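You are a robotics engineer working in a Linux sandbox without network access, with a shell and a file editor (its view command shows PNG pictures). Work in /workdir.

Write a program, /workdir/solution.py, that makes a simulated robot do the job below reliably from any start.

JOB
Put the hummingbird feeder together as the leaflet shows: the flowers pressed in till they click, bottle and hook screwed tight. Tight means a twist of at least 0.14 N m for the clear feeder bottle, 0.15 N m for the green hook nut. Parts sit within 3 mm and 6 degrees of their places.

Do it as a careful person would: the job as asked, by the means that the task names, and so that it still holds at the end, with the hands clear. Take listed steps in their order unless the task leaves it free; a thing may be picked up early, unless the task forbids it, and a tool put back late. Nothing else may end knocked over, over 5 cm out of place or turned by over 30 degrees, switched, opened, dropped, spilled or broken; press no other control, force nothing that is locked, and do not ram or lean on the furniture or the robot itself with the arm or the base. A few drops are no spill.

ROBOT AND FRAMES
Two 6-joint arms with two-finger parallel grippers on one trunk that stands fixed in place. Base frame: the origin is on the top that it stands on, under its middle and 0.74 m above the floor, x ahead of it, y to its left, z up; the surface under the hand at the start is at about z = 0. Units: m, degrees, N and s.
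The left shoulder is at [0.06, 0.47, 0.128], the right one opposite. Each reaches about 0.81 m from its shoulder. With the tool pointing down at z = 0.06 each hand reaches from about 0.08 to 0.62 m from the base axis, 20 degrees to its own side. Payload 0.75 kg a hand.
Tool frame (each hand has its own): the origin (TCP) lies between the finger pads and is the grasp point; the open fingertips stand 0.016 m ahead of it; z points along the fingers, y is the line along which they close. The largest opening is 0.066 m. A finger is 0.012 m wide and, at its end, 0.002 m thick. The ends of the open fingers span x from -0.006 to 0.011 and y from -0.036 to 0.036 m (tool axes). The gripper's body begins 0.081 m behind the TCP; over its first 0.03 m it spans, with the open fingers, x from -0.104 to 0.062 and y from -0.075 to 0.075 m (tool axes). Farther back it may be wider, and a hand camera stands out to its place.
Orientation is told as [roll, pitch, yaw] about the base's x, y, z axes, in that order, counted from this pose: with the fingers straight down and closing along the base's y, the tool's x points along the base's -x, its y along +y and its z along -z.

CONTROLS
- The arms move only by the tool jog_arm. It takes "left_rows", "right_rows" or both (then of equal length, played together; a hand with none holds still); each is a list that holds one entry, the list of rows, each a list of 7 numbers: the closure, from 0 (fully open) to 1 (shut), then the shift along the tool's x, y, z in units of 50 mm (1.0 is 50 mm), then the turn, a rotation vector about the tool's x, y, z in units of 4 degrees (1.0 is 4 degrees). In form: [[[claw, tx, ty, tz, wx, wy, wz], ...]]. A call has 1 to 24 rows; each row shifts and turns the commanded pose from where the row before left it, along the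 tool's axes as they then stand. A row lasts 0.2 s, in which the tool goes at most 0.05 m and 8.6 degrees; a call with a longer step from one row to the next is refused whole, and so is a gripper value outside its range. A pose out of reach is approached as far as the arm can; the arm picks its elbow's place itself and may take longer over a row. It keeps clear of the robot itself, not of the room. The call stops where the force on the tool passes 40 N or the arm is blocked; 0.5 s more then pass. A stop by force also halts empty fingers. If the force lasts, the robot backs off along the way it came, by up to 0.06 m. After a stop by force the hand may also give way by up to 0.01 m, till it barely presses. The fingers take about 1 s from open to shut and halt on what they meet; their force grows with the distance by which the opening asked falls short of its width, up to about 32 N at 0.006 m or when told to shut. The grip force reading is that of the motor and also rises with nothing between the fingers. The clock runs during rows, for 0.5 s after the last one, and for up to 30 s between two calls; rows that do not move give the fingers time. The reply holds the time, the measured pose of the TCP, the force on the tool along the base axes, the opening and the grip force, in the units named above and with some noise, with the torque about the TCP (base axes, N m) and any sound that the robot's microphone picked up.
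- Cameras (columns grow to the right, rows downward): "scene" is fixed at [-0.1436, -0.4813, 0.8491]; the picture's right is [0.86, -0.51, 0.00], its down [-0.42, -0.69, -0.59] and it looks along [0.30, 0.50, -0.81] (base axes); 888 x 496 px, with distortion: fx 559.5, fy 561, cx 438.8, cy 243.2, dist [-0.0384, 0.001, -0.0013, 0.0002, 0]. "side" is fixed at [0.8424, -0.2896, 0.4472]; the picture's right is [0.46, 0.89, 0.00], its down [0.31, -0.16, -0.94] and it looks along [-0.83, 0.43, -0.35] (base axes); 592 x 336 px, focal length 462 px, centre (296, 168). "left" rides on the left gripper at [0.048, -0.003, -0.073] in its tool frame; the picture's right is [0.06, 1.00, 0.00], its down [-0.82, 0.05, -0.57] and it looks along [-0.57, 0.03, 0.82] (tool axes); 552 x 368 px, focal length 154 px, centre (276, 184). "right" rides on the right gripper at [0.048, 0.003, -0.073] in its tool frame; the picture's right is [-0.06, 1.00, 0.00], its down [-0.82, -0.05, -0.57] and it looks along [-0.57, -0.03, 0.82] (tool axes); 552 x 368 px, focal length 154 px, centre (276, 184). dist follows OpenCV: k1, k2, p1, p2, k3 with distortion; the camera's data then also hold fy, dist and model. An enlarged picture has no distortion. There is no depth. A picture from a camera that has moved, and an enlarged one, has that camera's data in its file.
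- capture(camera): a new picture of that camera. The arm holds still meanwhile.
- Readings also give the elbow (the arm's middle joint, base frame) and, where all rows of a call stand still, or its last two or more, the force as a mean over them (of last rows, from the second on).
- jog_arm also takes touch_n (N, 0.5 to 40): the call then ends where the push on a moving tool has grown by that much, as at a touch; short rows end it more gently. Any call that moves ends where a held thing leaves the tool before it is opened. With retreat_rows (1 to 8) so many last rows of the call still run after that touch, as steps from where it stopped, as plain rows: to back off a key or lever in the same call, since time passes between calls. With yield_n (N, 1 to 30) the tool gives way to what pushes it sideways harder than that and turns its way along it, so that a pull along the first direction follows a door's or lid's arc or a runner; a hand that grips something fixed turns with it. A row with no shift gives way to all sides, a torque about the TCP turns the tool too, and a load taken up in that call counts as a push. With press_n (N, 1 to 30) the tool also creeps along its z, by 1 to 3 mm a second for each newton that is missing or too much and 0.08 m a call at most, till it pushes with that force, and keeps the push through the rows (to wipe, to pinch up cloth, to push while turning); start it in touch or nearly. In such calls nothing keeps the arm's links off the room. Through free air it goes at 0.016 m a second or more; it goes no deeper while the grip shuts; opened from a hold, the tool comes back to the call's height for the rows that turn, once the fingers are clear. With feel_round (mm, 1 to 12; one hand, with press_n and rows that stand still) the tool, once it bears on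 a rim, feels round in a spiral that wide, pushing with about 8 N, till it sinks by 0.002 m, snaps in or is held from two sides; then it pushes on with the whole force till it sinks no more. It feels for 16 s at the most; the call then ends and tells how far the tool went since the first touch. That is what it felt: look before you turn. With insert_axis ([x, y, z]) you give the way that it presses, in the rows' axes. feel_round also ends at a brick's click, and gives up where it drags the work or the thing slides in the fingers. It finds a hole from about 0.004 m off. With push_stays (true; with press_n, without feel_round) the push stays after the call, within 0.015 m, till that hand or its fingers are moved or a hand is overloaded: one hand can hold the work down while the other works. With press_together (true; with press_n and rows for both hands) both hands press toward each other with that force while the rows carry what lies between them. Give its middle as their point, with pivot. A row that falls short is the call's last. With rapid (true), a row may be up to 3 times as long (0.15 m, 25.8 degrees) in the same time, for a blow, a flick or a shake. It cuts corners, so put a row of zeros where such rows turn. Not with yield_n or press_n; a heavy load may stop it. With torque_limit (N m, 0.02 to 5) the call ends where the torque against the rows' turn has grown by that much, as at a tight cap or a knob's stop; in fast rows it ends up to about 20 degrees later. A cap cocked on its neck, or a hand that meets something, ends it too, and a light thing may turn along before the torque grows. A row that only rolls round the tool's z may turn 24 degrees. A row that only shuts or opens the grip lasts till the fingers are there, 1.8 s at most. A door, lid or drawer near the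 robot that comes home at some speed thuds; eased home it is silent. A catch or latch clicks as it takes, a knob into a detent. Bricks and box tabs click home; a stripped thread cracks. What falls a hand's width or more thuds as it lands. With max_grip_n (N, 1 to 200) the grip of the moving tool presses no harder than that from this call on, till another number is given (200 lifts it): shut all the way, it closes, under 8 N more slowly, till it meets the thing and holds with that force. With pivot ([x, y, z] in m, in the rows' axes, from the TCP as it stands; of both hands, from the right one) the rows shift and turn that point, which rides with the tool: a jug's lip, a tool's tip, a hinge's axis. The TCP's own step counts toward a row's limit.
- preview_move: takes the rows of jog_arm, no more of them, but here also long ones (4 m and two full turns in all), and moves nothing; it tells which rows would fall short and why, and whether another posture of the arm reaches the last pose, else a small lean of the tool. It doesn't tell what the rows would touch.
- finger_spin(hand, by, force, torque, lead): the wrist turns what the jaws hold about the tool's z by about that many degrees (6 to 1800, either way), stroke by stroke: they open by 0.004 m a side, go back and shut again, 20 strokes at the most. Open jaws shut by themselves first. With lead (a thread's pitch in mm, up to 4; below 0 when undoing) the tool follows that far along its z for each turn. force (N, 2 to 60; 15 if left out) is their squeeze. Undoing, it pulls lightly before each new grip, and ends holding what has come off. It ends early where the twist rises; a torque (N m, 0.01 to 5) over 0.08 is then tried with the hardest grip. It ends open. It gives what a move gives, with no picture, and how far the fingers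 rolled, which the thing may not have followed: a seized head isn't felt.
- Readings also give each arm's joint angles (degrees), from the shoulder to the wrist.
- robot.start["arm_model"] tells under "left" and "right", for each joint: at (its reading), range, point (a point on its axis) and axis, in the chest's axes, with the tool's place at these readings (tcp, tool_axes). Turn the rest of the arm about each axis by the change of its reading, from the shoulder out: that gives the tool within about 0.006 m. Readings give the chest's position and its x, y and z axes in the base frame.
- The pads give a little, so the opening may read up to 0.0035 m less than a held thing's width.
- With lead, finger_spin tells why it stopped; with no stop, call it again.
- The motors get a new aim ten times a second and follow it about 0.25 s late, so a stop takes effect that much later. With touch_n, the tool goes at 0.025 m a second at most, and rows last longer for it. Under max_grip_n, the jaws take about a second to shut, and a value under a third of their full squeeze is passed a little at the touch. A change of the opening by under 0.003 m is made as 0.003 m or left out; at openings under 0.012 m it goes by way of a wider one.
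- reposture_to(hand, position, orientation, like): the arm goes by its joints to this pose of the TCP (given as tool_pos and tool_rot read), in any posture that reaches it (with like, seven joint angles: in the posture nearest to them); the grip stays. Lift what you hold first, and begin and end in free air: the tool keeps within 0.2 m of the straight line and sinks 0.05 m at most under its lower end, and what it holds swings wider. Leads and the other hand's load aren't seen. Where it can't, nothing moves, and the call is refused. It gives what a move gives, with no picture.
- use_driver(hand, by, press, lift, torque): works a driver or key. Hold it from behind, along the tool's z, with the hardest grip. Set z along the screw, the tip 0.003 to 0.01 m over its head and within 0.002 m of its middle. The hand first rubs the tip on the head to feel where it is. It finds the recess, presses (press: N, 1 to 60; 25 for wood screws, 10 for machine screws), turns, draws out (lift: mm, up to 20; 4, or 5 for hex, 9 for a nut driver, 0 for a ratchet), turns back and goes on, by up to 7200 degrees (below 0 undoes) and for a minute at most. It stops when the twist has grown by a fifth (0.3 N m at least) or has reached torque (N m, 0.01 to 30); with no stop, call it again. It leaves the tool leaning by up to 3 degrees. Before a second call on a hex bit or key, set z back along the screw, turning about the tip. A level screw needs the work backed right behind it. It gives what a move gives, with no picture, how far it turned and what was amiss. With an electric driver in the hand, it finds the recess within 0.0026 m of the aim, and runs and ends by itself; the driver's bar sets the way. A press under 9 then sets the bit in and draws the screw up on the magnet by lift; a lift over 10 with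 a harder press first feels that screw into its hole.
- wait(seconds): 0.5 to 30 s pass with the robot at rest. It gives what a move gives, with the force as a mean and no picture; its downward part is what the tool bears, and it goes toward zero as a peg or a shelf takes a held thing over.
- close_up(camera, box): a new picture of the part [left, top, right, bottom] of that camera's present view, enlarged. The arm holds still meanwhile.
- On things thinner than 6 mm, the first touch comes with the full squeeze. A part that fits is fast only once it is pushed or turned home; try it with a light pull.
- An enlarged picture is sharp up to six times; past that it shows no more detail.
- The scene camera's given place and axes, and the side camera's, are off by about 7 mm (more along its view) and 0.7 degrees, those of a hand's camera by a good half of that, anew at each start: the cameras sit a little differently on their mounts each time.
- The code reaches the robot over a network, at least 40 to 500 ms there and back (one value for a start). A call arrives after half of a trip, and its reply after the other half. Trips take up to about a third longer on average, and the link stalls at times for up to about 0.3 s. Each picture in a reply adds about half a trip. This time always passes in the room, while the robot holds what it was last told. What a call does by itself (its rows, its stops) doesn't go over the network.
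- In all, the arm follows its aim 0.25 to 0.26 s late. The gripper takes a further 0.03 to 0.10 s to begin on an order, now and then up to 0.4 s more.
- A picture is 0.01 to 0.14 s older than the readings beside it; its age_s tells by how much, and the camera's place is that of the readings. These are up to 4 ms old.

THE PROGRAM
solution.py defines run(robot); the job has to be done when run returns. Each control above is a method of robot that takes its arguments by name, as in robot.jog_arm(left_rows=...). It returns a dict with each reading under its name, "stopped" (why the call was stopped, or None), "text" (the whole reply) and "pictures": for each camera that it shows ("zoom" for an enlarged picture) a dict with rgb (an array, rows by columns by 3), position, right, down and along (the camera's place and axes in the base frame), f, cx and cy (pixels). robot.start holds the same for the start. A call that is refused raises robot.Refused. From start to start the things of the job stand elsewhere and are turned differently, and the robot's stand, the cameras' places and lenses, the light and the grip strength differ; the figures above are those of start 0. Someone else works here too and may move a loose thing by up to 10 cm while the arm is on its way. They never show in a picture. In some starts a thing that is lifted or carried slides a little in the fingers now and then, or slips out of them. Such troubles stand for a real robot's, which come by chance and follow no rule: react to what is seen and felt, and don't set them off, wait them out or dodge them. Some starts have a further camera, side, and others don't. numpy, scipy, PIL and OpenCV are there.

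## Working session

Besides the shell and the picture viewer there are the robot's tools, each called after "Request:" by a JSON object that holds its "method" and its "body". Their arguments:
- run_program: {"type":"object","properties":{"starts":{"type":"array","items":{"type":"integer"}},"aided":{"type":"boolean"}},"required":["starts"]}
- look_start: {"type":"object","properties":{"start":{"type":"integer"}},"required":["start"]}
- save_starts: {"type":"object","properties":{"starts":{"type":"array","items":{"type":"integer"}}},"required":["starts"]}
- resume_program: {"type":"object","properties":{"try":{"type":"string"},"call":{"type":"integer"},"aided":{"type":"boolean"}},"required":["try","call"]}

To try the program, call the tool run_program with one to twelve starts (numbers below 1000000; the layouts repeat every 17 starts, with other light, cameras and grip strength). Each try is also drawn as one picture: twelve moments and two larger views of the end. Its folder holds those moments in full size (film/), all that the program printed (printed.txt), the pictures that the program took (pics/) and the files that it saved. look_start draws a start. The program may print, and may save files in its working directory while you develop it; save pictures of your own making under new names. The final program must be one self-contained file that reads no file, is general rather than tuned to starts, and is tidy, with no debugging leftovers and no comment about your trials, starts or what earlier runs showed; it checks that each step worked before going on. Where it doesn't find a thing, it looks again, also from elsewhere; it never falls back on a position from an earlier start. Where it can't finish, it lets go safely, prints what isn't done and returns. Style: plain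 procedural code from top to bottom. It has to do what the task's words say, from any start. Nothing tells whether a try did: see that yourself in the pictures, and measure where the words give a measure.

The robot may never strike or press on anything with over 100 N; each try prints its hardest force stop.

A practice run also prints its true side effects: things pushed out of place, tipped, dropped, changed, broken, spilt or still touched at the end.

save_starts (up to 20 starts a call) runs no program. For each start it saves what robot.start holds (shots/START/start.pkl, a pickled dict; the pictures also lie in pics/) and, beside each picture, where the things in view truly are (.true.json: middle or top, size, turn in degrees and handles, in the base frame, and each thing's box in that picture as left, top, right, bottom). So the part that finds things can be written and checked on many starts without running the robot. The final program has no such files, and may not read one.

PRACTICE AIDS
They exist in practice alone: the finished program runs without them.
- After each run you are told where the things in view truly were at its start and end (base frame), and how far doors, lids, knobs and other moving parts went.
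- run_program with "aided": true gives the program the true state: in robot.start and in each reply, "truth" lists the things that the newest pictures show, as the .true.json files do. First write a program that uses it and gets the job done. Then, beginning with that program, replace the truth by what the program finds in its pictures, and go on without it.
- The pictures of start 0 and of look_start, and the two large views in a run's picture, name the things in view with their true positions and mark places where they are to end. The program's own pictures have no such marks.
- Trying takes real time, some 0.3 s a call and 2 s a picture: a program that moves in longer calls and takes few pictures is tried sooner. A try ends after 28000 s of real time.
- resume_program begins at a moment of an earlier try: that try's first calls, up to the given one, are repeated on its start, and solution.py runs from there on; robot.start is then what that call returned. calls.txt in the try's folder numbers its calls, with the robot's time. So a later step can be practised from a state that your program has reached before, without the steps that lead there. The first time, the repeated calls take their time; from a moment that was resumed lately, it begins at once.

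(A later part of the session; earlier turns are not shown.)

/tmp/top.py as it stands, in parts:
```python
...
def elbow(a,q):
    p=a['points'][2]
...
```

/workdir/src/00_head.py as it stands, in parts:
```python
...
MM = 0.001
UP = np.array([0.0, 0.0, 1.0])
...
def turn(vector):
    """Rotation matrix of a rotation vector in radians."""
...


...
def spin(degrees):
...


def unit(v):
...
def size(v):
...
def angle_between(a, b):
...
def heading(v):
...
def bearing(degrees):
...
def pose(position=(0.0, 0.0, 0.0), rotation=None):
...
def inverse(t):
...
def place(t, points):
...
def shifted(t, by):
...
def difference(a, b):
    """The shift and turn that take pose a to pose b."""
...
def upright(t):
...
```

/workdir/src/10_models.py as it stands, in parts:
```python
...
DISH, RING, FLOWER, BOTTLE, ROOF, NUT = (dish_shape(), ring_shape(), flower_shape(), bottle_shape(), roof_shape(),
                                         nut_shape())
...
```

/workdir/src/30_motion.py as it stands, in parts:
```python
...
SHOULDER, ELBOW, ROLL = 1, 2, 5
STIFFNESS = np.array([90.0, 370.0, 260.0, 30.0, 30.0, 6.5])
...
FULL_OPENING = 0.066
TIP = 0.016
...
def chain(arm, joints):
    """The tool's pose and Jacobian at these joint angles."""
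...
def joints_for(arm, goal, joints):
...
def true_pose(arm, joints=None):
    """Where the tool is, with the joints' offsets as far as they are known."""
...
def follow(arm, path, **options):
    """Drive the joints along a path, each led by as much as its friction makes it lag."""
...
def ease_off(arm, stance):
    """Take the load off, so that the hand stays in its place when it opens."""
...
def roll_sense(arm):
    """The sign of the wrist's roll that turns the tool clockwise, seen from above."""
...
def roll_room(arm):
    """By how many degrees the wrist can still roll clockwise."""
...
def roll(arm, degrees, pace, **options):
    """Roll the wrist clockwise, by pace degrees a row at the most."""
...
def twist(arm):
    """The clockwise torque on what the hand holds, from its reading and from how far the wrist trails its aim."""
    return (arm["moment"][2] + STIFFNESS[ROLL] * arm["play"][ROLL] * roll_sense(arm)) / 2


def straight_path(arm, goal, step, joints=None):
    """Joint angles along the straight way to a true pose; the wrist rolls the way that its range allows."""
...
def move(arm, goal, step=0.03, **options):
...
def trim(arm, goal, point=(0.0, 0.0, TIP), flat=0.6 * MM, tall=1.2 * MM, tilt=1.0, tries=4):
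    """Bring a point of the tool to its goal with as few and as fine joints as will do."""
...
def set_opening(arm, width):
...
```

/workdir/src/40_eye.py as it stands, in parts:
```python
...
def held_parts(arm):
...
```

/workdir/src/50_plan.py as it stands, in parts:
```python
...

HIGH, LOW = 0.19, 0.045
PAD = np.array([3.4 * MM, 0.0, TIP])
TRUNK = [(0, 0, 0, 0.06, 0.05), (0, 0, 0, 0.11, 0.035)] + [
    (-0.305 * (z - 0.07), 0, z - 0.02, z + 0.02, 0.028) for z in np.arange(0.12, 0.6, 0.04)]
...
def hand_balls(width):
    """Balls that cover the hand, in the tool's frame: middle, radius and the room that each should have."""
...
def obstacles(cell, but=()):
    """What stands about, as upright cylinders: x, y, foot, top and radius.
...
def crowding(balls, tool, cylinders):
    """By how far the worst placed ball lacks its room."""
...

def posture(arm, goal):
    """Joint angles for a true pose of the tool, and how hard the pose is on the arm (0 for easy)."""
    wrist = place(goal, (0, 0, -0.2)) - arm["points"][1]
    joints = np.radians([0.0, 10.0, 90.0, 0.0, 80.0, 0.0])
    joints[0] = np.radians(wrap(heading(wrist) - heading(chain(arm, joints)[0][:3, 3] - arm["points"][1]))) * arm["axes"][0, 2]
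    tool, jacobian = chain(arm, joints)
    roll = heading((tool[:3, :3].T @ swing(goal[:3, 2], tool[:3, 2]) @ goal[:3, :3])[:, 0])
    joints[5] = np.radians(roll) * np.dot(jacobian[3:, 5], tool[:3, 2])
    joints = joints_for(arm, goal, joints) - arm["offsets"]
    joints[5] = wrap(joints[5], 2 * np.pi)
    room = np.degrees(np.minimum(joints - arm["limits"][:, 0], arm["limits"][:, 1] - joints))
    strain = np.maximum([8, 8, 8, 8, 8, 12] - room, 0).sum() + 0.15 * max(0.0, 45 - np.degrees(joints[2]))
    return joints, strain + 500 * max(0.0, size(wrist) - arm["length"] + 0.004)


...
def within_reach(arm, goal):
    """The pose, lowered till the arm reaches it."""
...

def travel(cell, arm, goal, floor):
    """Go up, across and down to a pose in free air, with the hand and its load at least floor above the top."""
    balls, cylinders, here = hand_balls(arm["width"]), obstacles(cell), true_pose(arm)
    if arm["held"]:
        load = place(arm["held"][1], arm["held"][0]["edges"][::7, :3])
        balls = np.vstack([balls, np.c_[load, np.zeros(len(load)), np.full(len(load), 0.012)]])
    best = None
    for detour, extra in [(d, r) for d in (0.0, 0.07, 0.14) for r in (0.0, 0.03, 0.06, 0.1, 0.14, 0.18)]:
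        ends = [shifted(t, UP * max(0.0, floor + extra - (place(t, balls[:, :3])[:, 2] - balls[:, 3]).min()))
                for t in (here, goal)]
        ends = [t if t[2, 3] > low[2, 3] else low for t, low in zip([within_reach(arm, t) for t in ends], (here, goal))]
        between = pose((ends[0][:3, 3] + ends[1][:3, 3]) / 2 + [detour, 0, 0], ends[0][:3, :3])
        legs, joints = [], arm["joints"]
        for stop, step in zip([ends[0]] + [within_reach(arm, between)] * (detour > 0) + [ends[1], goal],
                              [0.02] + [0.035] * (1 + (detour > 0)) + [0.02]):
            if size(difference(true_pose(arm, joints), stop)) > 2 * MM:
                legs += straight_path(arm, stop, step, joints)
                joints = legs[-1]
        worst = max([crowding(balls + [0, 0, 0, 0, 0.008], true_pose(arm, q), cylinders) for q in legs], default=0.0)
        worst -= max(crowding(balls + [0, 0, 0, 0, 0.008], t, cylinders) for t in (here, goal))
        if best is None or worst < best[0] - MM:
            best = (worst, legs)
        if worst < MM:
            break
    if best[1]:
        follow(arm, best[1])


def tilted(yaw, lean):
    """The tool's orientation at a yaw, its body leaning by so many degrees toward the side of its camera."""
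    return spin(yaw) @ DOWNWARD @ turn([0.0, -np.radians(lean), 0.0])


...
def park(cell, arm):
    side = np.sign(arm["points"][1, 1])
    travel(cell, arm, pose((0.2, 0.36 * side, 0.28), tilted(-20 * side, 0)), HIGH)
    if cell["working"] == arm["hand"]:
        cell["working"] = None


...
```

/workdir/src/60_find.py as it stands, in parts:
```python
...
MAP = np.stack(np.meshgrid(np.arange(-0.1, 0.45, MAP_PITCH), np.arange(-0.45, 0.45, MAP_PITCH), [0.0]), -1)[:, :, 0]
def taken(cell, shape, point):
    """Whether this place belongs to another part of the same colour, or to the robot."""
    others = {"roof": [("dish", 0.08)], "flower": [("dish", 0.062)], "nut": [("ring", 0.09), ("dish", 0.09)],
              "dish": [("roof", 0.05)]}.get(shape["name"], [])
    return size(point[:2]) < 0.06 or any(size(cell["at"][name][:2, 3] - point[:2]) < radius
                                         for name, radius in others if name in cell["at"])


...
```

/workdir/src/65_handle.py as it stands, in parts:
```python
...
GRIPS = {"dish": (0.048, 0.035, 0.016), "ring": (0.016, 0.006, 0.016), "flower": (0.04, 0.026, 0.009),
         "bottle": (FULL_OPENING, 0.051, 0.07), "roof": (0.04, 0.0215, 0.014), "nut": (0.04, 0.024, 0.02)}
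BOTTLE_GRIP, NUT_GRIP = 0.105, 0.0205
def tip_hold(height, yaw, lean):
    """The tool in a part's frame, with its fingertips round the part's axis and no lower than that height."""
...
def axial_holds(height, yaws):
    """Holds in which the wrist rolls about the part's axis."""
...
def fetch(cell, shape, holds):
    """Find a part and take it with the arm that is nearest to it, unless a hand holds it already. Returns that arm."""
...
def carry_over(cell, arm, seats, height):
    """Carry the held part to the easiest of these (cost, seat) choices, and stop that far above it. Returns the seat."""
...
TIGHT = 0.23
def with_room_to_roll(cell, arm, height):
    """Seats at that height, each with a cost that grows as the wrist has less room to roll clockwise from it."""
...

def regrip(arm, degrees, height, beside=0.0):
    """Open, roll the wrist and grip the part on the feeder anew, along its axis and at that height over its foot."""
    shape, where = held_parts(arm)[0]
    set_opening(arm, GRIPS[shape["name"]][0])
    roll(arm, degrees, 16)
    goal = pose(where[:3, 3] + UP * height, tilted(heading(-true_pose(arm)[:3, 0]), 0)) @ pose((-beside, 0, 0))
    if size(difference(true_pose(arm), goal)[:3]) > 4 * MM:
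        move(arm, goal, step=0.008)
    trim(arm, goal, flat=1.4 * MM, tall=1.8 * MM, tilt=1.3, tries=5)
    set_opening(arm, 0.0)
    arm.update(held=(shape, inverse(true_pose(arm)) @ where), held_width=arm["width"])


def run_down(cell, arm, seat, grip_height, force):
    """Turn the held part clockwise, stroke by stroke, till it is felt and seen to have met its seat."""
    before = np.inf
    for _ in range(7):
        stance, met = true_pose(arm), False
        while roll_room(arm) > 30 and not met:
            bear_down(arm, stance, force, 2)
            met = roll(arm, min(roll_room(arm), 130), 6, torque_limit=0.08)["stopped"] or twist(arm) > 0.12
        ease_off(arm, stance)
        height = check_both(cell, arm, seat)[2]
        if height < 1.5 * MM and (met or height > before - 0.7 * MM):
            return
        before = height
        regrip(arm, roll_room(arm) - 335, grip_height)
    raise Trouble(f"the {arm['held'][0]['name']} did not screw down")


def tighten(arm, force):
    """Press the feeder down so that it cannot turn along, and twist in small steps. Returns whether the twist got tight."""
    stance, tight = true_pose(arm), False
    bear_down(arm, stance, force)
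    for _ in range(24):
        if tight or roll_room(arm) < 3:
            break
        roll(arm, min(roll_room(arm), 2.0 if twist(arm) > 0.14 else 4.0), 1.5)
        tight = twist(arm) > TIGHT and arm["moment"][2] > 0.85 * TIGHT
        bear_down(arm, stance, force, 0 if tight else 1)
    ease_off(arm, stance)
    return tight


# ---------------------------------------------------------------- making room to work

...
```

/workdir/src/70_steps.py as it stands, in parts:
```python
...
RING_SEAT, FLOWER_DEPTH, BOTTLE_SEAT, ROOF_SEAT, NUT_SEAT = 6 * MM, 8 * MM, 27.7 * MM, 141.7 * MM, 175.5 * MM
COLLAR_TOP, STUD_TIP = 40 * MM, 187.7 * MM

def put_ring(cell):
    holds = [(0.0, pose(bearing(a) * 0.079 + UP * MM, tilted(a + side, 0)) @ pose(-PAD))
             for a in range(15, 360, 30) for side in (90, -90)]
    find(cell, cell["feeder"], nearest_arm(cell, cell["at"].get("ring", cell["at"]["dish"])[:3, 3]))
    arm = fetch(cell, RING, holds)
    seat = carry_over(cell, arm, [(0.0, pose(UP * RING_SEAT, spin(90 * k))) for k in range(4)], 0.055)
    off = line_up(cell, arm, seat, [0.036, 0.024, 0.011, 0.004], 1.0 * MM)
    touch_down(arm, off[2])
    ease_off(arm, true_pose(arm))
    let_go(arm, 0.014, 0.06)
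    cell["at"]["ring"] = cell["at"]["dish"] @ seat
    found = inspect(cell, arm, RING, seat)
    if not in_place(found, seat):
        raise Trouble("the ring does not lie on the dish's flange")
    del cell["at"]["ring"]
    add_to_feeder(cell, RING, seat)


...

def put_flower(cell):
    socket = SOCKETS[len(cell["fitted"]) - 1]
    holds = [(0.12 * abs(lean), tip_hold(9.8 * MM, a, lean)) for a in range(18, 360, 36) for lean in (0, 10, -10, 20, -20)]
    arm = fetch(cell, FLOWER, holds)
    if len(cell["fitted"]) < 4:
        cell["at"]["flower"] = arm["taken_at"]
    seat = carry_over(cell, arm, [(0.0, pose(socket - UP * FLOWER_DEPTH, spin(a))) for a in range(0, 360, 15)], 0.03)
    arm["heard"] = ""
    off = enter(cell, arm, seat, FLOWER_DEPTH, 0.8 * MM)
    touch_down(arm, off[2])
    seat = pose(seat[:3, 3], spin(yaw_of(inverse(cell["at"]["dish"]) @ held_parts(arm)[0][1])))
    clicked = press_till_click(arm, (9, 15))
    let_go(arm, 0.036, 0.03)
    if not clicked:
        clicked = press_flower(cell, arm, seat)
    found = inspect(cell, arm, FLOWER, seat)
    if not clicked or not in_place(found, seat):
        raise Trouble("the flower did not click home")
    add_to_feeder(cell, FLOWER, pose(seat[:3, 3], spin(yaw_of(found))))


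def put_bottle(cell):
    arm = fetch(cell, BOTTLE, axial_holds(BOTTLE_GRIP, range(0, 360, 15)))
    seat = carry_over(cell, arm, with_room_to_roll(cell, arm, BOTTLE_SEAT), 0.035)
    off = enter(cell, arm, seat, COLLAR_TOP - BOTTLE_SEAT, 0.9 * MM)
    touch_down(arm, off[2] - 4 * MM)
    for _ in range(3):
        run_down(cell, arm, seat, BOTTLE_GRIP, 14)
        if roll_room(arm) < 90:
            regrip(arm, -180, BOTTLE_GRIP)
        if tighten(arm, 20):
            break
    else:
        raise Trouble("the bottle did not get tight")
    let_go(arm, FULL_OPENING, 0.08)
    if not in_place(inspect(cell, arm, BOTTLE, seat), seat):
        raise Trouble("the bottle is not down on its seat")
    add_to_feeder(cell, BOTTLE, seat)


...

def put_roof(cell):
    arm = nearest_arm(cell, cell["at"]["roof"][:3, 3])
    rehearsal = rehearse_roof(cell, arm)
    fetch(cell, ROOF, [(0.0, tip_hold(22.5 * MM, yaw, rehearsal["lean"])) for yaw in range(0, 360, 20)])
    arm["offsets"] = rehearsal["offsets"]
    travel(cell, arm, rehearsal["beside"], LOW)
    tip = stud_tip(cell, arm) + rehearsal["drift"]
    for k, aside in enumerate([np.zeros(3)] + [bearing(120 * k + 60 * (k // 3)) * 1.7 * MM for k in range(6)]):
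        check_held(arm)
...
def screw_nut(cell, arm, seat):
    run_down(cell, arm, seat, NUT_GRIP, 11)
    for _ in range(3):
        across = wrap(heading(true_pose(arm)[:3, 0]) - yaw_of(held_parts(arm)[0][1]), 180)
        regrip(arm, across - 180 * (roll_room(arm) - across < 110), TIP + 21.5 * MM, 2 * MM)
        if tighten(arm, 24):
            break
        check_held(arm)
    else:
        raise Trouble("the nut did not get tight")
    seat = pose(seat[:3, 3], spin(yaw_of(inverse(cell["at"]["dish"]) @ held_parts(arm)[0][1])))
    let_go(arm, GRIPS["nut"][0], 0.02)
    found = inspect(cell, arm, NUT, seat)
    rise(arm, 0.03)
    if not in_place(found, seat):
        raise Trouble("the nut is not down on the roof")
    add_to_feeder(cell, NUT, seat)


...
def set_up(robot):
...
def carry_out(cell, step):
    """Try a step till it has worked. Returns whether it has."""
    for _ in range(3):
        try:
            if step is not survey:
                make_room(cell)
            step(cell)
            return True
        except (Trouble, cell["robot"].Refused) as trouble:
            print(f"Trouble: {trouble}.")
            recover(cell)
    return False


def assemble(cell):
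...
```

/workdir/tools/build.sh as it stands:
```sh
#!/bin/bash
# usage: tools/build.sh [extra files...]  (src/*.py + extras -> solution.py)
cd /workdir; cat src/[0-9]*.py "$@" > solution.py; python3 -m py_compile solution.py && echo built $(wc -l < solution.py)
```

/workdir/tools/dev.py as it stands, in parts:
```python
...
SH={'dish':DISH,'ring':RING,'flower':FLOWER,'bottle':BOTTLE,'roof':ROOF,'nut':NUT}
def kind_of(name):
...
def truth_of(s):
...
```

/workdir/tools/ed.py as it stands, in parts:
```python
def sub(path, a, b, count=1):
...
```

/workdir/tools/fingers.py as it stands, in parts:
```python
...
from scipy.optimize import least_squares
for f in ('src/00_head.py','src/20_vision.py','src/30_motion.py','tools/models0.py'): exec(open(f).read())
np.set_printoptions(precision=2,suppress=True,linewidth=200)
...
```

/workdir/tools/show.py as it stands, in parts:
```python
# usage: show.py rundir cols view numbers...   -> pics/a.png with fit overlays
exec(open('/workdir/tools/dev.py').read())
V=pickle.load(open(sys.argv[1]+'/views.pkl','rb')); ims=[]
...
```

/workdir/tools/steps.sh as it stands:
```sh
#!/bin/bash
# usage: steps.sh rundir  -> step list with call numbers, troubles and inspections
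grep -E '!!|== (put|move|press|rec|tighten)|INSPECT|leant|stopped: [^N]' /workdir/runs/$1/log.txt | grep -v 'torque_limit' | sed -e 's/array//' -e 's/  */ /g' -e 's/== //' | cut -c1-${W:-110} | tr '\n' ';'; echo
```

```bash
cd /workdir && cat tools/ed.py
python3 - <<'EOF'
exec(open('tools/ed.py').read())
f='src/50_plan.py'
sub(f,'HIGH, LOW = 0.19, 0.045\n','HIGH, LOW = 0.19, 0.045\nELBOW_ROOM = 0.05\n')
sub(f,'def posture(arm, goal):','''def overhang(arm, joints):
    """By how far the elbow stands out too far on the arm's own side, where there may be a wall."""
    upper_arm = arm["points"][2] - arm["points"][1]
    for k in (1, 0):
        upper_arm = turn(arm["axes"][k] * (joints[k] - arm["zero"][k])) @ upper_arm
    return max(0.0, upper_arm[1] * np.sign(arm["points"][1, 1]) - ELBOW_ROOM)


def joint_room(arm, joints):
    return np.degrees(np.minimum(joints - arm["limits"][:, 0], arm["limits"][:, 1] - joints))


def posture(arm, goal):''')
sub(f,'''    room = np.degrees(np.minimum(joints - arm["limits"][:, 0], arm["limits"][:, 1] - joints))
    strain = np.maximum([8, 8, 8, 8, 8, 12] - room, 0).sum() + 0.15 * max(0.0, 45 - np.degrees(joints[2]))
    return joints, strain + 500 * max(0.0, size(wrist) - arm["length"] + 0.004)
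''','''    strain = np.maximum([8, 8, 8, 8, 8, 12] - joint_room(arm, joints), 0).sum() + 0.15 * max(0.0, 45 - np.degrees(joints[2]))
    return joints, strain + 500 * max(0.0, size(wrist) - arm["length"] + 0.004) + 2000 * overhang(arm, joints)
''')
s=open(f).read()
a=s.index('def travel('); b=s.index('def tilted(')
s=s[:a]+'''def waypoint(arm, goal):
    """A pose near this one that the arm reaches with room for its elbow."""
    away = unit(unit((goal[:3, 3] - arm["points"][1]) * [1, 1, 0]) + [0.7, 0, 0])
    for distance in np.arange(0, 0.2, 0.015):
        moved = within_reach(arm, shifted(goal, away * distance))
        if overhang(arm, posture(arm, moved)[0]) == 0:
            break
    return moved


def route(arm, stops):
    """Joint angles along straight ways through these poses, slower on the first and the last."""
    path = [arm["joints"]]
    for k, stop in enumerate(stops):
        if size(difference(true_pose(arm, path[-1]), stop)) > 2 * MM:
            path += straight_path(arm, stop, 0.035 if 0 < k < len(stops) - 1 else 0.02, path[-1])
    return path[1:]


def travel(cell, arm, goal, floor):
    """Go up, across and down to a pose in free air, with the hand and its load at least floor above the top."""
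    balls, cylinders, here = hand_balls(arm["width"]), obstacles(cell), true_pose(arm)
    if arm["held"]:
        load = place(arm["held"][1], arm["held"][0]["edges"][::7, :3])
        balls = np.vstack([balls, np.c_[load, np.zeros(len(load)), np.full(len(load), 0.012)]])
    balls[:, 4] += 0.008
    unavoidable, best = max(crowding(balls, t, cylinders) for t in (here, goal)), None
    for detour, extra in [(d, e) for d in (None, 0.0, 0.07, 0.14) for e in (0.0, 0.03, 0.06, 0.1, 0.14, 0.18)]:
        ends = []
        for t in (here, goal):
            lowest = (place(t, balls[:, :3])[:, 2] - balls[:, 3]).min()
            raised = waypoint(arm, shifted(t, UP * max(0.0, floor + extra - lowest)))
            ends.append(raised if raised[2, 3] > t[2, 3] else t)
        ways = [[]] if detour is None else [
            [waypoint(arm, pose((ends[0][:3, 3] + ends[1][:3, 3]) / 2 + [detour, 0, 0], t[:3, :3]))] for t in ends]
        for between in ways:
            path = route(arm, [ends[0], *between, ends[1], goal])
            worst = max([max(crowding(balls, true_pose(arm, q), cylinders) - unavoidable, 2 * overhang(arm, q) - 0.01,
                             (1 - joint_room(arm, q).min()) * 2 * MM) for q in path], default=0.0)
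            if best is None or worst < best[0] - MM:
                best = (worst, path)
        if best[0] < MM:
            break
    if best[1]:
        follow(arm, best[1])


'''+s[b:]
s=s.replace('pose((0.2, 0.36 * side, 0.28), tilted(-20 * side, 0))','pose((0.27, 0.42 * side, 0.28), tilted(-20 * side, 0))')
open(f,'w').write(s)

f='src/65_handle.py'
sub(f,'"bottle": (FULL_OPENING, 0.051, 0.07)','"bottle": (FULL_OPENING, 0.051, 0.04)')
sub(f,'''def regrip(arm, degrees, height, beside=0.0):
    """Open, roll the wrist and grip the part on the feeder anew, along its axis and at that height over its foot."""
    shape, where = held_parts(arm)[0]
    set_opening(arm, GRIPS[shape["name"]][0])
    roll(arm, degrees, 16)
    goal = pose(where[:3, 3] + UP * height, tilted(heading(-true_pose(arm)[:3, 0]), 0)) @ pose((-beside, 0, 0))
    if size(difference(true_pose(arm), goal)[:3]) > 4 * MM:
        move(arm, goal, step=0.008)
    trim(arm, goal, flat=1.4 * MM, tall=1.8 * MM, tilt=1.3, tries=5)
    set_opening(arm, 0.0)
    arm.update(held=(shape, inverse(true_pose(arm)) @ where), held_width=arm["width"])
''','''def regrip(arm, height, degrees=None, beside=0.0):
    """Open, roll the wrist (all the way back, if not told) and grip the part on the feeder anew along its axis."""
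    shape, where = held_parts(arm)[0]
    set_opening(arm, GRIPS[shape["name"]][0])
    for rolled in (False, True):
        goal = pose(where[:3, 3] + UP * height, tilted(heading(true_pose(arm)[:3, 1]) - 90, 0)) @ pose((-beside, 0, 0))
        if size(difference(true_pose(arm), goal) * [1, 1, 1, 0.05, 0.05, 0]) > 4 * MM:
            move(arm, goal, step=0.008)
        if not rolled:
            roll(arm, roll_room(arm) - 335 if degrees is None else degrees, 16)
    trim(arm, goal, flat=1.4 * MM, tall=1.8 * MM, tilt=1.3, tries=5)
    set_opening(arm, 0.0)
    arm.update(held=(shape, inverse(true_pose(arm)) @ where), held_width=arm["width"])
''')
sub(f,'regrip(arm, roll_room(arm) - 335, grip_height)','regrip(arm, grip_height)')
s=open(f).read()
a=s.index('def tighten('); b=s.index('# ---------------------------------------------------------------- making room')
s=s[:a]+'''def tighten(arm, force):
    """Twist in small steps, pressing ever harder so that the feeder cannot turn along. Returns whether it got tight."""
    stance, twists, tight = true_pose(arm), [0.0], False
    bear_down(arm, stance, force)
    while not tight and roll_room(arm) > 3 and len(twists) < 24:
        roll(arm, min(roll_room(arm), 2.0 if twists[-1] > 0.14 else 4.0), 1.5)
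        twists.append(twist(arm))
        tight = np.mean(twists[-2:]) > TIGHT or len(twists) > 10 and np.mean(twists[-6:]) > 0.85 * TIGHT
        bear_down(arm, stance, force + min(sum(t > 0.14 for t in twists), 5), 0 if tight else 1)
    ease_off(arm, stance)
    return tight


'''+s[b:]
open(f,'w').write(s)
sub('src/30_motion.py','return (arm["moment"][2] + STIFFNESS[ROLL] * arm["play"][ROLL] * roll_sense(arm)) / 2','return 0.7 * arm["moment"][2] + 0.3 * STIFFNESS[ROLL] * arm["play"][ROLL] * roll_sense(arm)')
f='src/70_steps.py'
sub(f,'''    arm = fetch(cell, BOTTLE, axial_holds(BOTTLE_GRIP, range(0, 360, 15)))
    seat = carry_over(cell, arm, with_room_to_roll(cell, arm, BOTTLE_SEAT), 0.035)
''','''    holds = [(0.1 * abs(lean - 15), tip_hold(0.1, yaw, lean)) for yaw in range(0, 360, 15) for lean in (0, 15, 30, 45)]
    arm = fetch(cell, BOTTLE, holds)
    seat = carry_over(cell, arm, [(0.0, pose(UP * BOTTLE_SEAT, spin(yaw))) for yaw in range(0, 360, 15)], 0.035)
''')
sub(f,'''    touch_down(arm, off[2] - 4 * MM)
    for _ in range(3):
''','''    touch_down(arm, off[2] - 4 * MM)
    ease_off(arm, true_pose(arm))
    regrip(arm, BOTTLE_GRIP)
    check_both(cell, arm, seat)
    for _ in range(3):
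''')
sub(f,'regrip(arm, -180, BOTTLE_GRIP)','regrip(arm, BOTTLE_GRIP, -180)')
sub(f,'regrip(arm, across - 180 * (roll_room(arm) - across < 110), TIP + 21.5 * MM, 2 * MM)','regrip(arm, TIP + 21.5 * MM, across - 180 * (roll_room(arm) - across < 110), 2 * MM)')
sub(f,'tighten(arm, 20)','tighten(arm, 18)')
EOF
cat > tools/dry.py <<'EOF'
"""Kinematic dry run with true places: usage dry.py layouts... ; reports elbow overhang, joint limits, crowding."""
exec(open('/workdir/tools/dev.py').read())
import time
FRICTION_LAG=np.zeros(6); W={}; VERB=os.environ.get('V')
def note(arm,q):
    by=W['step']+'/'+W.get('fn','')
    cyl=obstacles(W['cell'],W.get('but',())); cyl=cyl[cyl[:,4]<1]
    c=crowding(hand_balls(arm['width'])*[1,1,1,1,0],true_pose(arm,q),cyl) if W.get('fn')=='travel' else 0
    for k,v in (('elbow',overhang(arm,q)/MM-8),('limit',-joint_room(arm,q).min()),('crowd',c/MM-2)):
        if v>0: W['bad'][(by,k)]=max(W['bad'].get((by,k),0),round(v))
def jog(arm,rows,**o):
    t=chain(arm,arm['joints'])[0]; q=arm['joints']
    for r in rows:
        t=t@pose(np.array(r[1:4])*.05,turn(np.radians(np.array(r[4:])*4))); q=joints_for(arm,t,q); note(arm,q); W['rows']+=1
    arm.update(joints=q,read=t,force=np.zeros(3),moment=np.zeros(3),width=(1-arm['grip'])*.066 if arm['grip']<1 else W.get('w',0))
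    return {'stopped':None,'text':''}
_travel,_take=travel,take
def travel(*a):
    W['fn']='travel'; _travel(*a); W['fn']=''
def take(cell,arm,shape,holds,grip=None):
    W['w']=(grip or GRIPS[shape['name']])[1]; p=cell['at'][shape['name']]; _take(cell,arm,shape,holds,grip)
    W['T']=[(n,t) for n,t in W['T'] if not(n==shape['name'] and size(t[:3,3]-p[:3,3])<.01)]
    W['log'].append(f"{shape['name'][:3]}:{arm['hand'][0]}{angle_between(true_pose(arm)[:3,2],-UP):.0f}")
_put_down=put_down
def put_down(cell,arm,point,grip=None):
    n=arm['held'][0]['name']; _put_down(cell,arm,point,grip); cell['at'][n]=pose(point,upright(cell['at'][n])[:3,:3]); W['T'].append((n,cell['at'][n]))
    W['log'].append(f"->{(point[:2]*1e3).round().astype(int)}")
def near(shape,p,r): return sorted([t for n,t in W['T'] if n==shape['name'] and size(t[:2,3]-p[:2])<r],key=lambda t:size(t[:2,3]-p[:2]))
def sightings(cell,shape,pictures): return [t[:3,3] for t in near(shape,np.zeros(3),1)]
def fixed_pictures(cell):
    if cell['working']: park(cell,cell['arms'][cell['working']])
def overview(cell,arm): cell['bare']=W['bare']
def likely_places(shape,view,p,reach,z,count): return [(1,t[:3,3]) for t in near(shape,p,reach)]
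def measure(arm,shape,where,afresh=False): return (near(shape,where[:3,3],.02)+[None])[0]
def find_mount(arm): pass
def check_held(arm): pass
def check_both(cell,arm,seat): return held_parts(arm)[0][1][:3,3]-(cell['at']['dish']@seat)[:3,3]
def inspect(cell,arm,shape,seat): return seat
def touch_down(arm,depth): move(arm,shifted(true_pose(arm),-UP*depth)); return depth
def bear_down(*a): pass
def press_till_click(*a): return True
def run_down(cell,arm,seat,h,f): roll(arm,100,10)
def tighten(*a): return True
def stud_tip(cell,arm): return place(cell['at']['dish'],UP*STUD_TIP)
def look(*a): pass
def fit(shape,where,*a,**k): return where,1
if os.environ.get('X'): exec(open(os.environ['X']).read())
for _n in ('put_ring','put_flower','put_bottle','put_roof','put_nut','survey','make_room'):
    def _w(f,n=_n):
        def g(cell): W['step']=n; return f(cell)
        g.__name__=n; return g
    globals()[_n]=_w(globals()[_n])
_new_arm=new_arm
for s in map(int,sys.argv[1:]):
    st=pickle.load(open(f'/workdir/shots/{s%17}/start.pkl','rb')); rng=np.random.default_rng(s)
    class R:
        start=st; Refused=KeyboardInterrupt
        def capture(camera): return st
    T=[]; bare=(MAP[...,0]>-.08)
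    for t in truth_of(s%17):
        k=kind_of(t['name']); c=np.array(t['centre'])
        if k: T.append((k,pose((c[0],c[1],SH[k]['rest']),spin(t['yaw']))))
        elif 'board' in t['name']:
            l=np.abs((MAP-c)@spin(t['yaw'])); bare&=~((l[...,0]<.105)&(l[...,1]<.06))
    if s>=17:
        n=('dish','ring','roof','nut')[rng.integers(4)]; i=[k for k,_ in T].index(n); r={'dish':.06,'ring':.082,'roof':.061,'nut':.013,'flower':.04,'bottle':.05}
        for _ in range(200):
            t=shifted(T[i][1],bearing(rng.uniform(0,360))*rng.uniform(.05,.1))
            if size(t[:2,3])>r[n]+.055 and -.09+r[n]<t[0,3]<.35-r[n] and all(size(t[:2,3]-u[:2,3])>r[n]+r[m]+.005 for m,u in T if m!=n): T[i]=(n,t); break
        print('moved',n,(t[:2,3]*1e3).round(),end=' ')
    W.update(T=T,bad={},log=[],rows=0,step='set',bare=bare,cell={'arms':{},'span':(-9,9),'at':{}}); t0=time.time()
    cell=set_up(R); W['cell']=cell
    if carry_out(cell,survey): assemble(cell)
    print(s,*W['log'],'rows',W['rows'],f'{time.time()-t0:.0f}s',{f'{a}:{b}':v for (a,b),v in W['bad'].items()},flush=True)
EOF
(python3 tools/dry.py 0 1 2 3 4 5 6 7 8 > /tmp/d1.txt 2>&1 &  python3 tools/dry.py 9 10 11 12 13 14 15 16 > /tmp/d2.txt 2>&1; wait); cat /tmp/d1.txt /tmp/d2.txt | cut -c1-330
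```

```text
def sub(path, a, b, count=1):
    path = '/workdir/' + path; s = open(path).read(); assert a in s, (path, a[:60]); open(path, 'w').write(s.replace(a, b, count))
def between(path, a, b, new):
    path = '/workdir/' + path; s = open(path).read(); i = s.index(a); j = s.index(b, i + 1) if b else len(s); open(path, 'w').write(s[:i] + new + s[j:])
0 nut:r0 ->[ 160 -165] rin:l0 flo:r0 flo:r0 flo:r20 flo:r10 bot:r16 roo:l0 nut:r0 rows 954 3s {}
1 rin:l0 flo:r0 flo:r0 flo:r10 flo:r20 bot:r30 roo:l24 nut:r0 rows 872 4s {}
2 nut:r0 ->[ 135 -150] dis:l0 ->[145  25] rin:l0 flo:r0 flo:r10 flo:r10 flo:r0 bot:r30 roo:l0 nut:r0 rows 1164 6s {'survey/travel:elbow': 13, 'put_bottle/travel:elbow': 27}
3 dis:l0 ->[155  25] nut:r0 ->[ 200 -145] rin:l0 flo:r0 flo:r10 flo:r20 flo:r0 bot:r30 roo:l0 nut:r0 rows 1177 5s {}
4 dis:l0 ->[150  25] nut:r0 ->[ 145 -150] rin:l0 flo:r0 flo:r0 flo:r10 flo:r10 bot:r30 roo:l0 nut:r0 rows 1143 6s {'survey/travel:elbow': 23, 'put_bottle/travel:elbow': 33}
5 nut:r20 ->[ 260 -130] rin:l0 flo:r0 flo:r0 flo:r10 flo:r10 bot:r30 roo:l0 nut:r0 rows 1029 5s {'put_bottle/travel:limit': 2, 'put_bottle/travel:elbow': 9}
6 nut:l0 ->[  5 215] rin:r0 flo:l0 flo:l10 flo:l10 flo:l0 bot:l15 roo:r24 nut:l0 rows 981 5s {'put_nut/travel:elbow': 1}
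7 nut:r0 ->[ 225 -140] rin:l0 flo:r0 flo:r0 flo:r10 flo:r10 bot:r16 roo:l0 nut:r0 rows 989 3s {}
8 dis:l0 ->[150  25] rin:l0 flo:r0 flo:r0 flo:r10 flo:r10 bot:r15 roo:l0 nut:r0 rows 997 3s {}
9 dis:l0 ->[140  25] rin:l0 flo:r0 flo:r0 flo:r10 flo:r10 bot:r15 roo:l0 nut:r0 rows 1028 4s {}
10 nut:r0 ->[ 200 -140] rin:l0 flo:r0 flo:r10 flo:r10 flo:r0 bot:r16 roo:l0 nut:r0 rows 982 3s {}
11 rin:l0 flo:r0 flo:r10 flo:r10 flo:r0 bot:r16 roo:l0 nut:r0 rows 912 3s {}
12 dis:l0 ->[135  25] rin:l0 flo:r0 flo:r10 flo:r20 flo:r0 bot:r15 roo:l0 nut:r0 rows 964 3s {'survey/travel:elbow': 0}
13 nut:r0 ->[ 245 -150] rin:l0 flo:r0 flo:r10 flo:r10 flo:r0 bot:r30 roo:l0 nut:r0 rows 1004 5s {'survey/travel:elbow': 96}
14 nut:l20 ->[260 160] rin:l0 flo:r0 flo:r0 flo:r20 flo:r20 bot:r30 roo:l0 nut:l0 rows 1007 5s {'put_bottle/travel:elbow': 2}
15 dis:l0 ->[140  25] rin:l0 flo:r0 flo:r0 flo:r10 flo:r20 bot:r30 roo:l0 nut:r0 rows 1004 5s {'survey/travel:elbow': 1, 'put_bottle/travel:elbow': 56}
16 dis:l0 ->[175  20] rin:l0 flo:r0 flo:r10 flo:r10 flo:r0 bot:r16 roo:l0 nut:r0 rows 950 3s {}
```

```bash
cd /workdir && python3 - <<'EOF'
exec(open('tools/ed.py').read())
between('src/50_plan.py','def waypoint(','def tilted(','''def with_elbow_room(arm, joints):
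    """The joint angles with the hand moved away from the shoulder till the elbow has room."""
    for _ in range(60):
        if overhang(arm, joints) == 0:
            break
        tool = chain(arm, joints)[0]
        away = unit((place(tool, (0, 0, -0.2)) - arm["points"][1]) * [1, 1, 0]) + [0.7, 0, 0]
        joints = joints_for(arm, shifted(tool, unit(away) * 4 * MM), joints)
    return joints


def route(arm, stops):
    """Joint angles along the way through these poses, slower on the first stretch and on the last."""
    path = [arm["joints"]]
    for k, stop in enumerate(stops):
        if size(difference(true_pose(arm, path[-1]), stop)) > 2 * MM:
            path += straight_path(arm, stop, 0.035 if 0 < k < len(stops) - 1 else 0.02, path[-1])
    return [with_elbow_room(arm, joints) for joints in path[1:-1]] + path[1:][-1:]


def travel(cell, arm, goal, floor):
    """Go up, across and down to a pose in free air, with the hand and its load at least floor above the top."""
    balls, cylinders, here = hand_balls(arm["width"]), obstacles(cell), true_pose(arm)
    if arm["held"]:
        load = place(arm["held"][1], arm["held"][0]["edges"][::7, :3])
        balls = np.vstack([balls, np.c_[load, np.zeros(len(load)), np.full(len(load), 0.012)]])
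    balls[:, 4] += 0.008
    unavoidable, best = max(crowding(balls, t, cylinders) for t in (here, goal)), None
    for detour, extra in [(d, e) for d in (0.0, 0.07, 0.14) for e in (0.0, 0.03, 0.06, 0.1, 0.14, 0.18)]:
        ends = []
        for t in (here, goal):
            lowest = (place(t, balls[:, :3])[:, 2] - balls[:, 3]).min()
            raised = within_reach(arm, shifted(t, UP * max(0.0, floor + extra - lowest)))
            ends.append(raised if raised[2, 3] > t[2, 3] else t)
        middle = (ends[0][:3, 3] + ends[1][:3, 3]) / 2 + [detour, 0, 0]
        for between in [[within_reach(arm, pose(middle, t[:3, :3]))] for t in ends] if detour else [[]]:
            path = route(arm, [ends[0], *between, ends[1], goal])
            worst = max([max(crowding(balls, true_pose(arm, q), cylinders) - unavoidable,
                             (1 - joint_room(arm, q).min()) * 2 * MM) for q in path], default=0.0)
            if best is None or worst < best[0] - MM:
                best = (worst, path)
        if best[0] < MM:
            break
    if best[1]:
        follow(arm, best[1])


''')
EOF
cat > tools/dryall.sh <<'EOF'
#!/bin/bash
# usage: dryall.sh from to
cd /workdir; a=$1; b=$2; m=$(( (a+b)/2 ))
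OMP_NUM_THREADS=1 python3 tools/dry.py $(seq $a $m) > /tmp/d1.txt 2>&1 &
OMP_NUM_THREADS=1 python3 tools/dry.py $(seq $((m+1)) $b) > /tmp/d2.txt 2>&1; wait; cat /tmp/d1.txt /tmp/d2.txt
EOF
chmod +x tools/dryall.sh; tools/dryall.sh 0 16 | grep -v '{}' | cut -c1-330
```

```text
2 nut:r0 ->[ 135 -150] dis:l0 ->[145  25] rin:l0 flo:r0 flo:r10 flo:r10 flo:r0 bot:r30 roo:l0 nut:r0 rows 1116 3s {'survey/travel:elbow': 8, 'put_bottle/travel:elbow': 5}
4 dis:l0 ->[150  25] nut:r0 ->[ 145 -150] rin:l0 flo:r0 flo:r0 flo:r10 flo:r10 bot:r30 roo:l0 nut:r0 rows 1097 3s {'put_bottle/travel:elbow': 11}
5 nut:r20 ->[ 260 -130] rin:l0 flo:r0 flo:r0 flo:r10 flo:r10 bot:r30 roo:l0 nut:r0 rows 992 3s {'put_bottle/travel:elbow': 14}
15 dis:l0 ->[140  25] rin:l0 flo:r0 flo:r0 flo:r10 flo:r20 bot:r30 roo:l0 nut:r0 rows 971 3s {'survey/travel:elbow': 18, 'put_bottle/travel:elbow': 37}
```

```bash
cd /workdir && cat > /tmp/x.py <<'EOF'
_r=follow
def follow(arm,path,**o):
    W['cur']=0; b=dict(W['bad']); _r(arm,path,**o)
    if b!=W['bad']:
        print(W['step'],sys._getframe(3).f_code.co_name)
        for q in path: t=true_pose(arm,q); print(np.degrees(q).round(),(t[:3,3]*1e3).round(),t[:3,2].round(2),round(overhang(arm,q)*1e3))
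EOF
X=/tmp/x.py python3 tools/dry.py 15 | cut -c1-120 | head -70
```

```text
survey look_from_above
[ 26. -33. 128.  33.  72. -75.] [ 226. -275.  224.] [-0.    0.57 -0.82] 0
[ 37. -27. 122.  26.  68. -67.] [ 233. -242.  222.] [-0.    0.5  -0.87] 0
[ 45. -24. 119.  19.  68. -61.] [ 223. -225.  220.] [-0.    0.42 -0.91] 0
[ 51. -23. 117.  13.  70. -57.] [ 209. -216.  218.] [-0.    0.34 -0.94] 0
[ 57. -22. 116.   8.  74. -53.] [ 190. -216.  216.] [-0.    0.26 -0.97] 0
[ 59. -15. 109.   5.  77. -54.] [ 205. -195.  214.] [-0.    0.17 -0.98] 0
[ 60.  -6. 100.   2.  82. -57.] [ 224. -171.  212.] [-0.    0.09 -1.  ] 0
[ 61.   2.  91.  -0.  87. -59.] [ 242. -147.  210.] [ 0.  0. -1.] 0
put_bottle look_from_above
[ 84.  46.  46.   0. 109.   0.] [107.  14. 100.] [-0.04 -0.34 -0.94] 0
[ 84.  46.  43.   0. 112.   0.] [107.  14. 118.] [-0.04 -0.34 -0.94] 0
[ 84.  46.  38.   0. 116.   0.] [107.  14. 135.] [-0.04 -0.34 -0.94] 0
[ 84.  31.  62.   1. 102.  -1.] [106. -18. 144.] [-0.04 -0.25 -0.97] 0
[83. 20. 78.  1. 92. -2.] [105. -50. 152.] [-0.04 -0.16 -0.99] 0
[83. 10. 91.  1. 84. -3.] [104. -81. 160.] [-0.03 -0.07 -1.  ] 0
[ 82.   0. 101.   2.  77.  -4.] [ 102. -113.  168.] [-0.03  0.03 -1.  ] 0
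[ 81.  -9. 111.   3.  72.  -6.] [ 101. -145.  177.] [-0.03  0.13 -0.99] 0
[ 80. -19. 119.   4.  68.  -8.] [ 100. -177.  185.] [-0.02  0.22 -0.98] 0
[ 72. -21. 120.   7.  64. -18.] [ 133. -175.  193.] [-0.02  0.31 -0.95] 0
[ 62. -22. 120.  13.  61. -31.] [ 170. -178.  201.] [-0.01  0.4  -0.92] 0
[ 50. -23. 122.  21.  61. -46.] [ 208. -195.  210.] [-0.01  0.49 -0.87] 0
[ 34. -28. 125.  31.  66. -65.] [ 233. -241.  218.] [-0.    0.57 -0.82] 0
[  9. -67. 142.  40.  96. -73.] [  94. -336.  226.] [ 0.    0.64 -0.77] 0
15 dis:l0 ->[140  25] rin:l0 flo:r0 flo:r0 flo:r10 flo:r20 bot:r30 roo:l0 nut:r0 rows 971 3s {'survey/travel:elbow': 18,
```

```bash
cd /workdir && python3 - <<'EOF'
exec(open('tools/ed.py').read())
f='src/50_plan.py'
sub(f,'ELBOW_ROOM = 0.05\n','ELBOW_ROOM_ASIDE, ELBOW_ROOM_BEHIND = 0.05, 0.11\n')
sub(f,'''    """By how far the elbow stands out too far on the arm's own side, where there may be a wall."""''','''    """By how much the elbow stands out too far behind or on the arm's own side, where there may be a wall."""''')
sub(f,'''upper_arm[1] * np.sign(arm["points"][1, 1]) - ELBOW_ROOM)''','''upper_arm[1] * np.sign(arm["points"][1, 1]) - ELBOW_ROOM_ASIDE, -upper_arm[0] - ELBOW_ROOM_BEHIND)''')
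sub(f,'(0.27, 0.42 * side, 0.28)','(0.28, 0.41 * side, 0.28)')
EOF
tools/dryall.sh 0 84 | grep -v '{}' | cut -c1-330
```

```text
2 nut:r0 ->[ 135 -150] dis:l0 ->[145  25] rin:l0 flo:r0 flo:r10 flo:r10 flo:r0 bot:r30 roo:l0 nut:r0 rows 1067 3s {'survey/travel:elbow': 4}
moved roof [221. 196.] 19 nut:r0 ->[ 135 -150] dis:l0 ->[145  25] rin:l0 flo:r0 flo:r10 flo:r10 flo:r0 bot:r30 roo:l0 nut:r0 rows 1062 3s {'survey/travel:elbow': 4}
moved dish [213. -31.] Trouble: the nut was not found.
Trouble: the nut was not found.
Trouble: the nut was not found.
moved ring [ 90. 215.] 36 nut:r0 ->[ 135 -150] dis:l0 ->[145  25] rin:l0 flo:r0 flo:r10 flo:r10 flo:r0 bot:r30 roo:l0 nut:r0 rows 1071 3s {'survey/travel:elbow': 4}
moved nut [ 120. -131.] 53 dis:l0 ->[145  25] rin:l0 flo:r0 flo:r10 flo:r10 flo:r0 bot:r30 roo:l0 nut:r0 rows 977 3s {'survey/travel:elbow': 4}
moved roof [228. 218.] 70 nut:r0 ->[ 135 -150] dis:l0 ->[145  25] rin:l0 flo:r0 flo:r10 flo:r10 flo:r0 bot:r30 roo:l0 nut:r0 rows 1064 3s {'survey/travel:elbow': 4}
```

```bash
cd /workdir && python3 - <<'EOF'
exec(open('tools/ed.py').read())
sub('src/60_find.py','''"nut": [("ring", 0.09), ("dish", 0.09)],
              "dish": [("roof", 0.05)]}''','''"dish": [("roof", 0.05)],
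              "nut": [("ring", 0.09), ("dish", 0.09 if cell["fitted"] else 0.06)]}''')
EOF
tools/build.sh tools/debug.py
```

```text
built 1776
```

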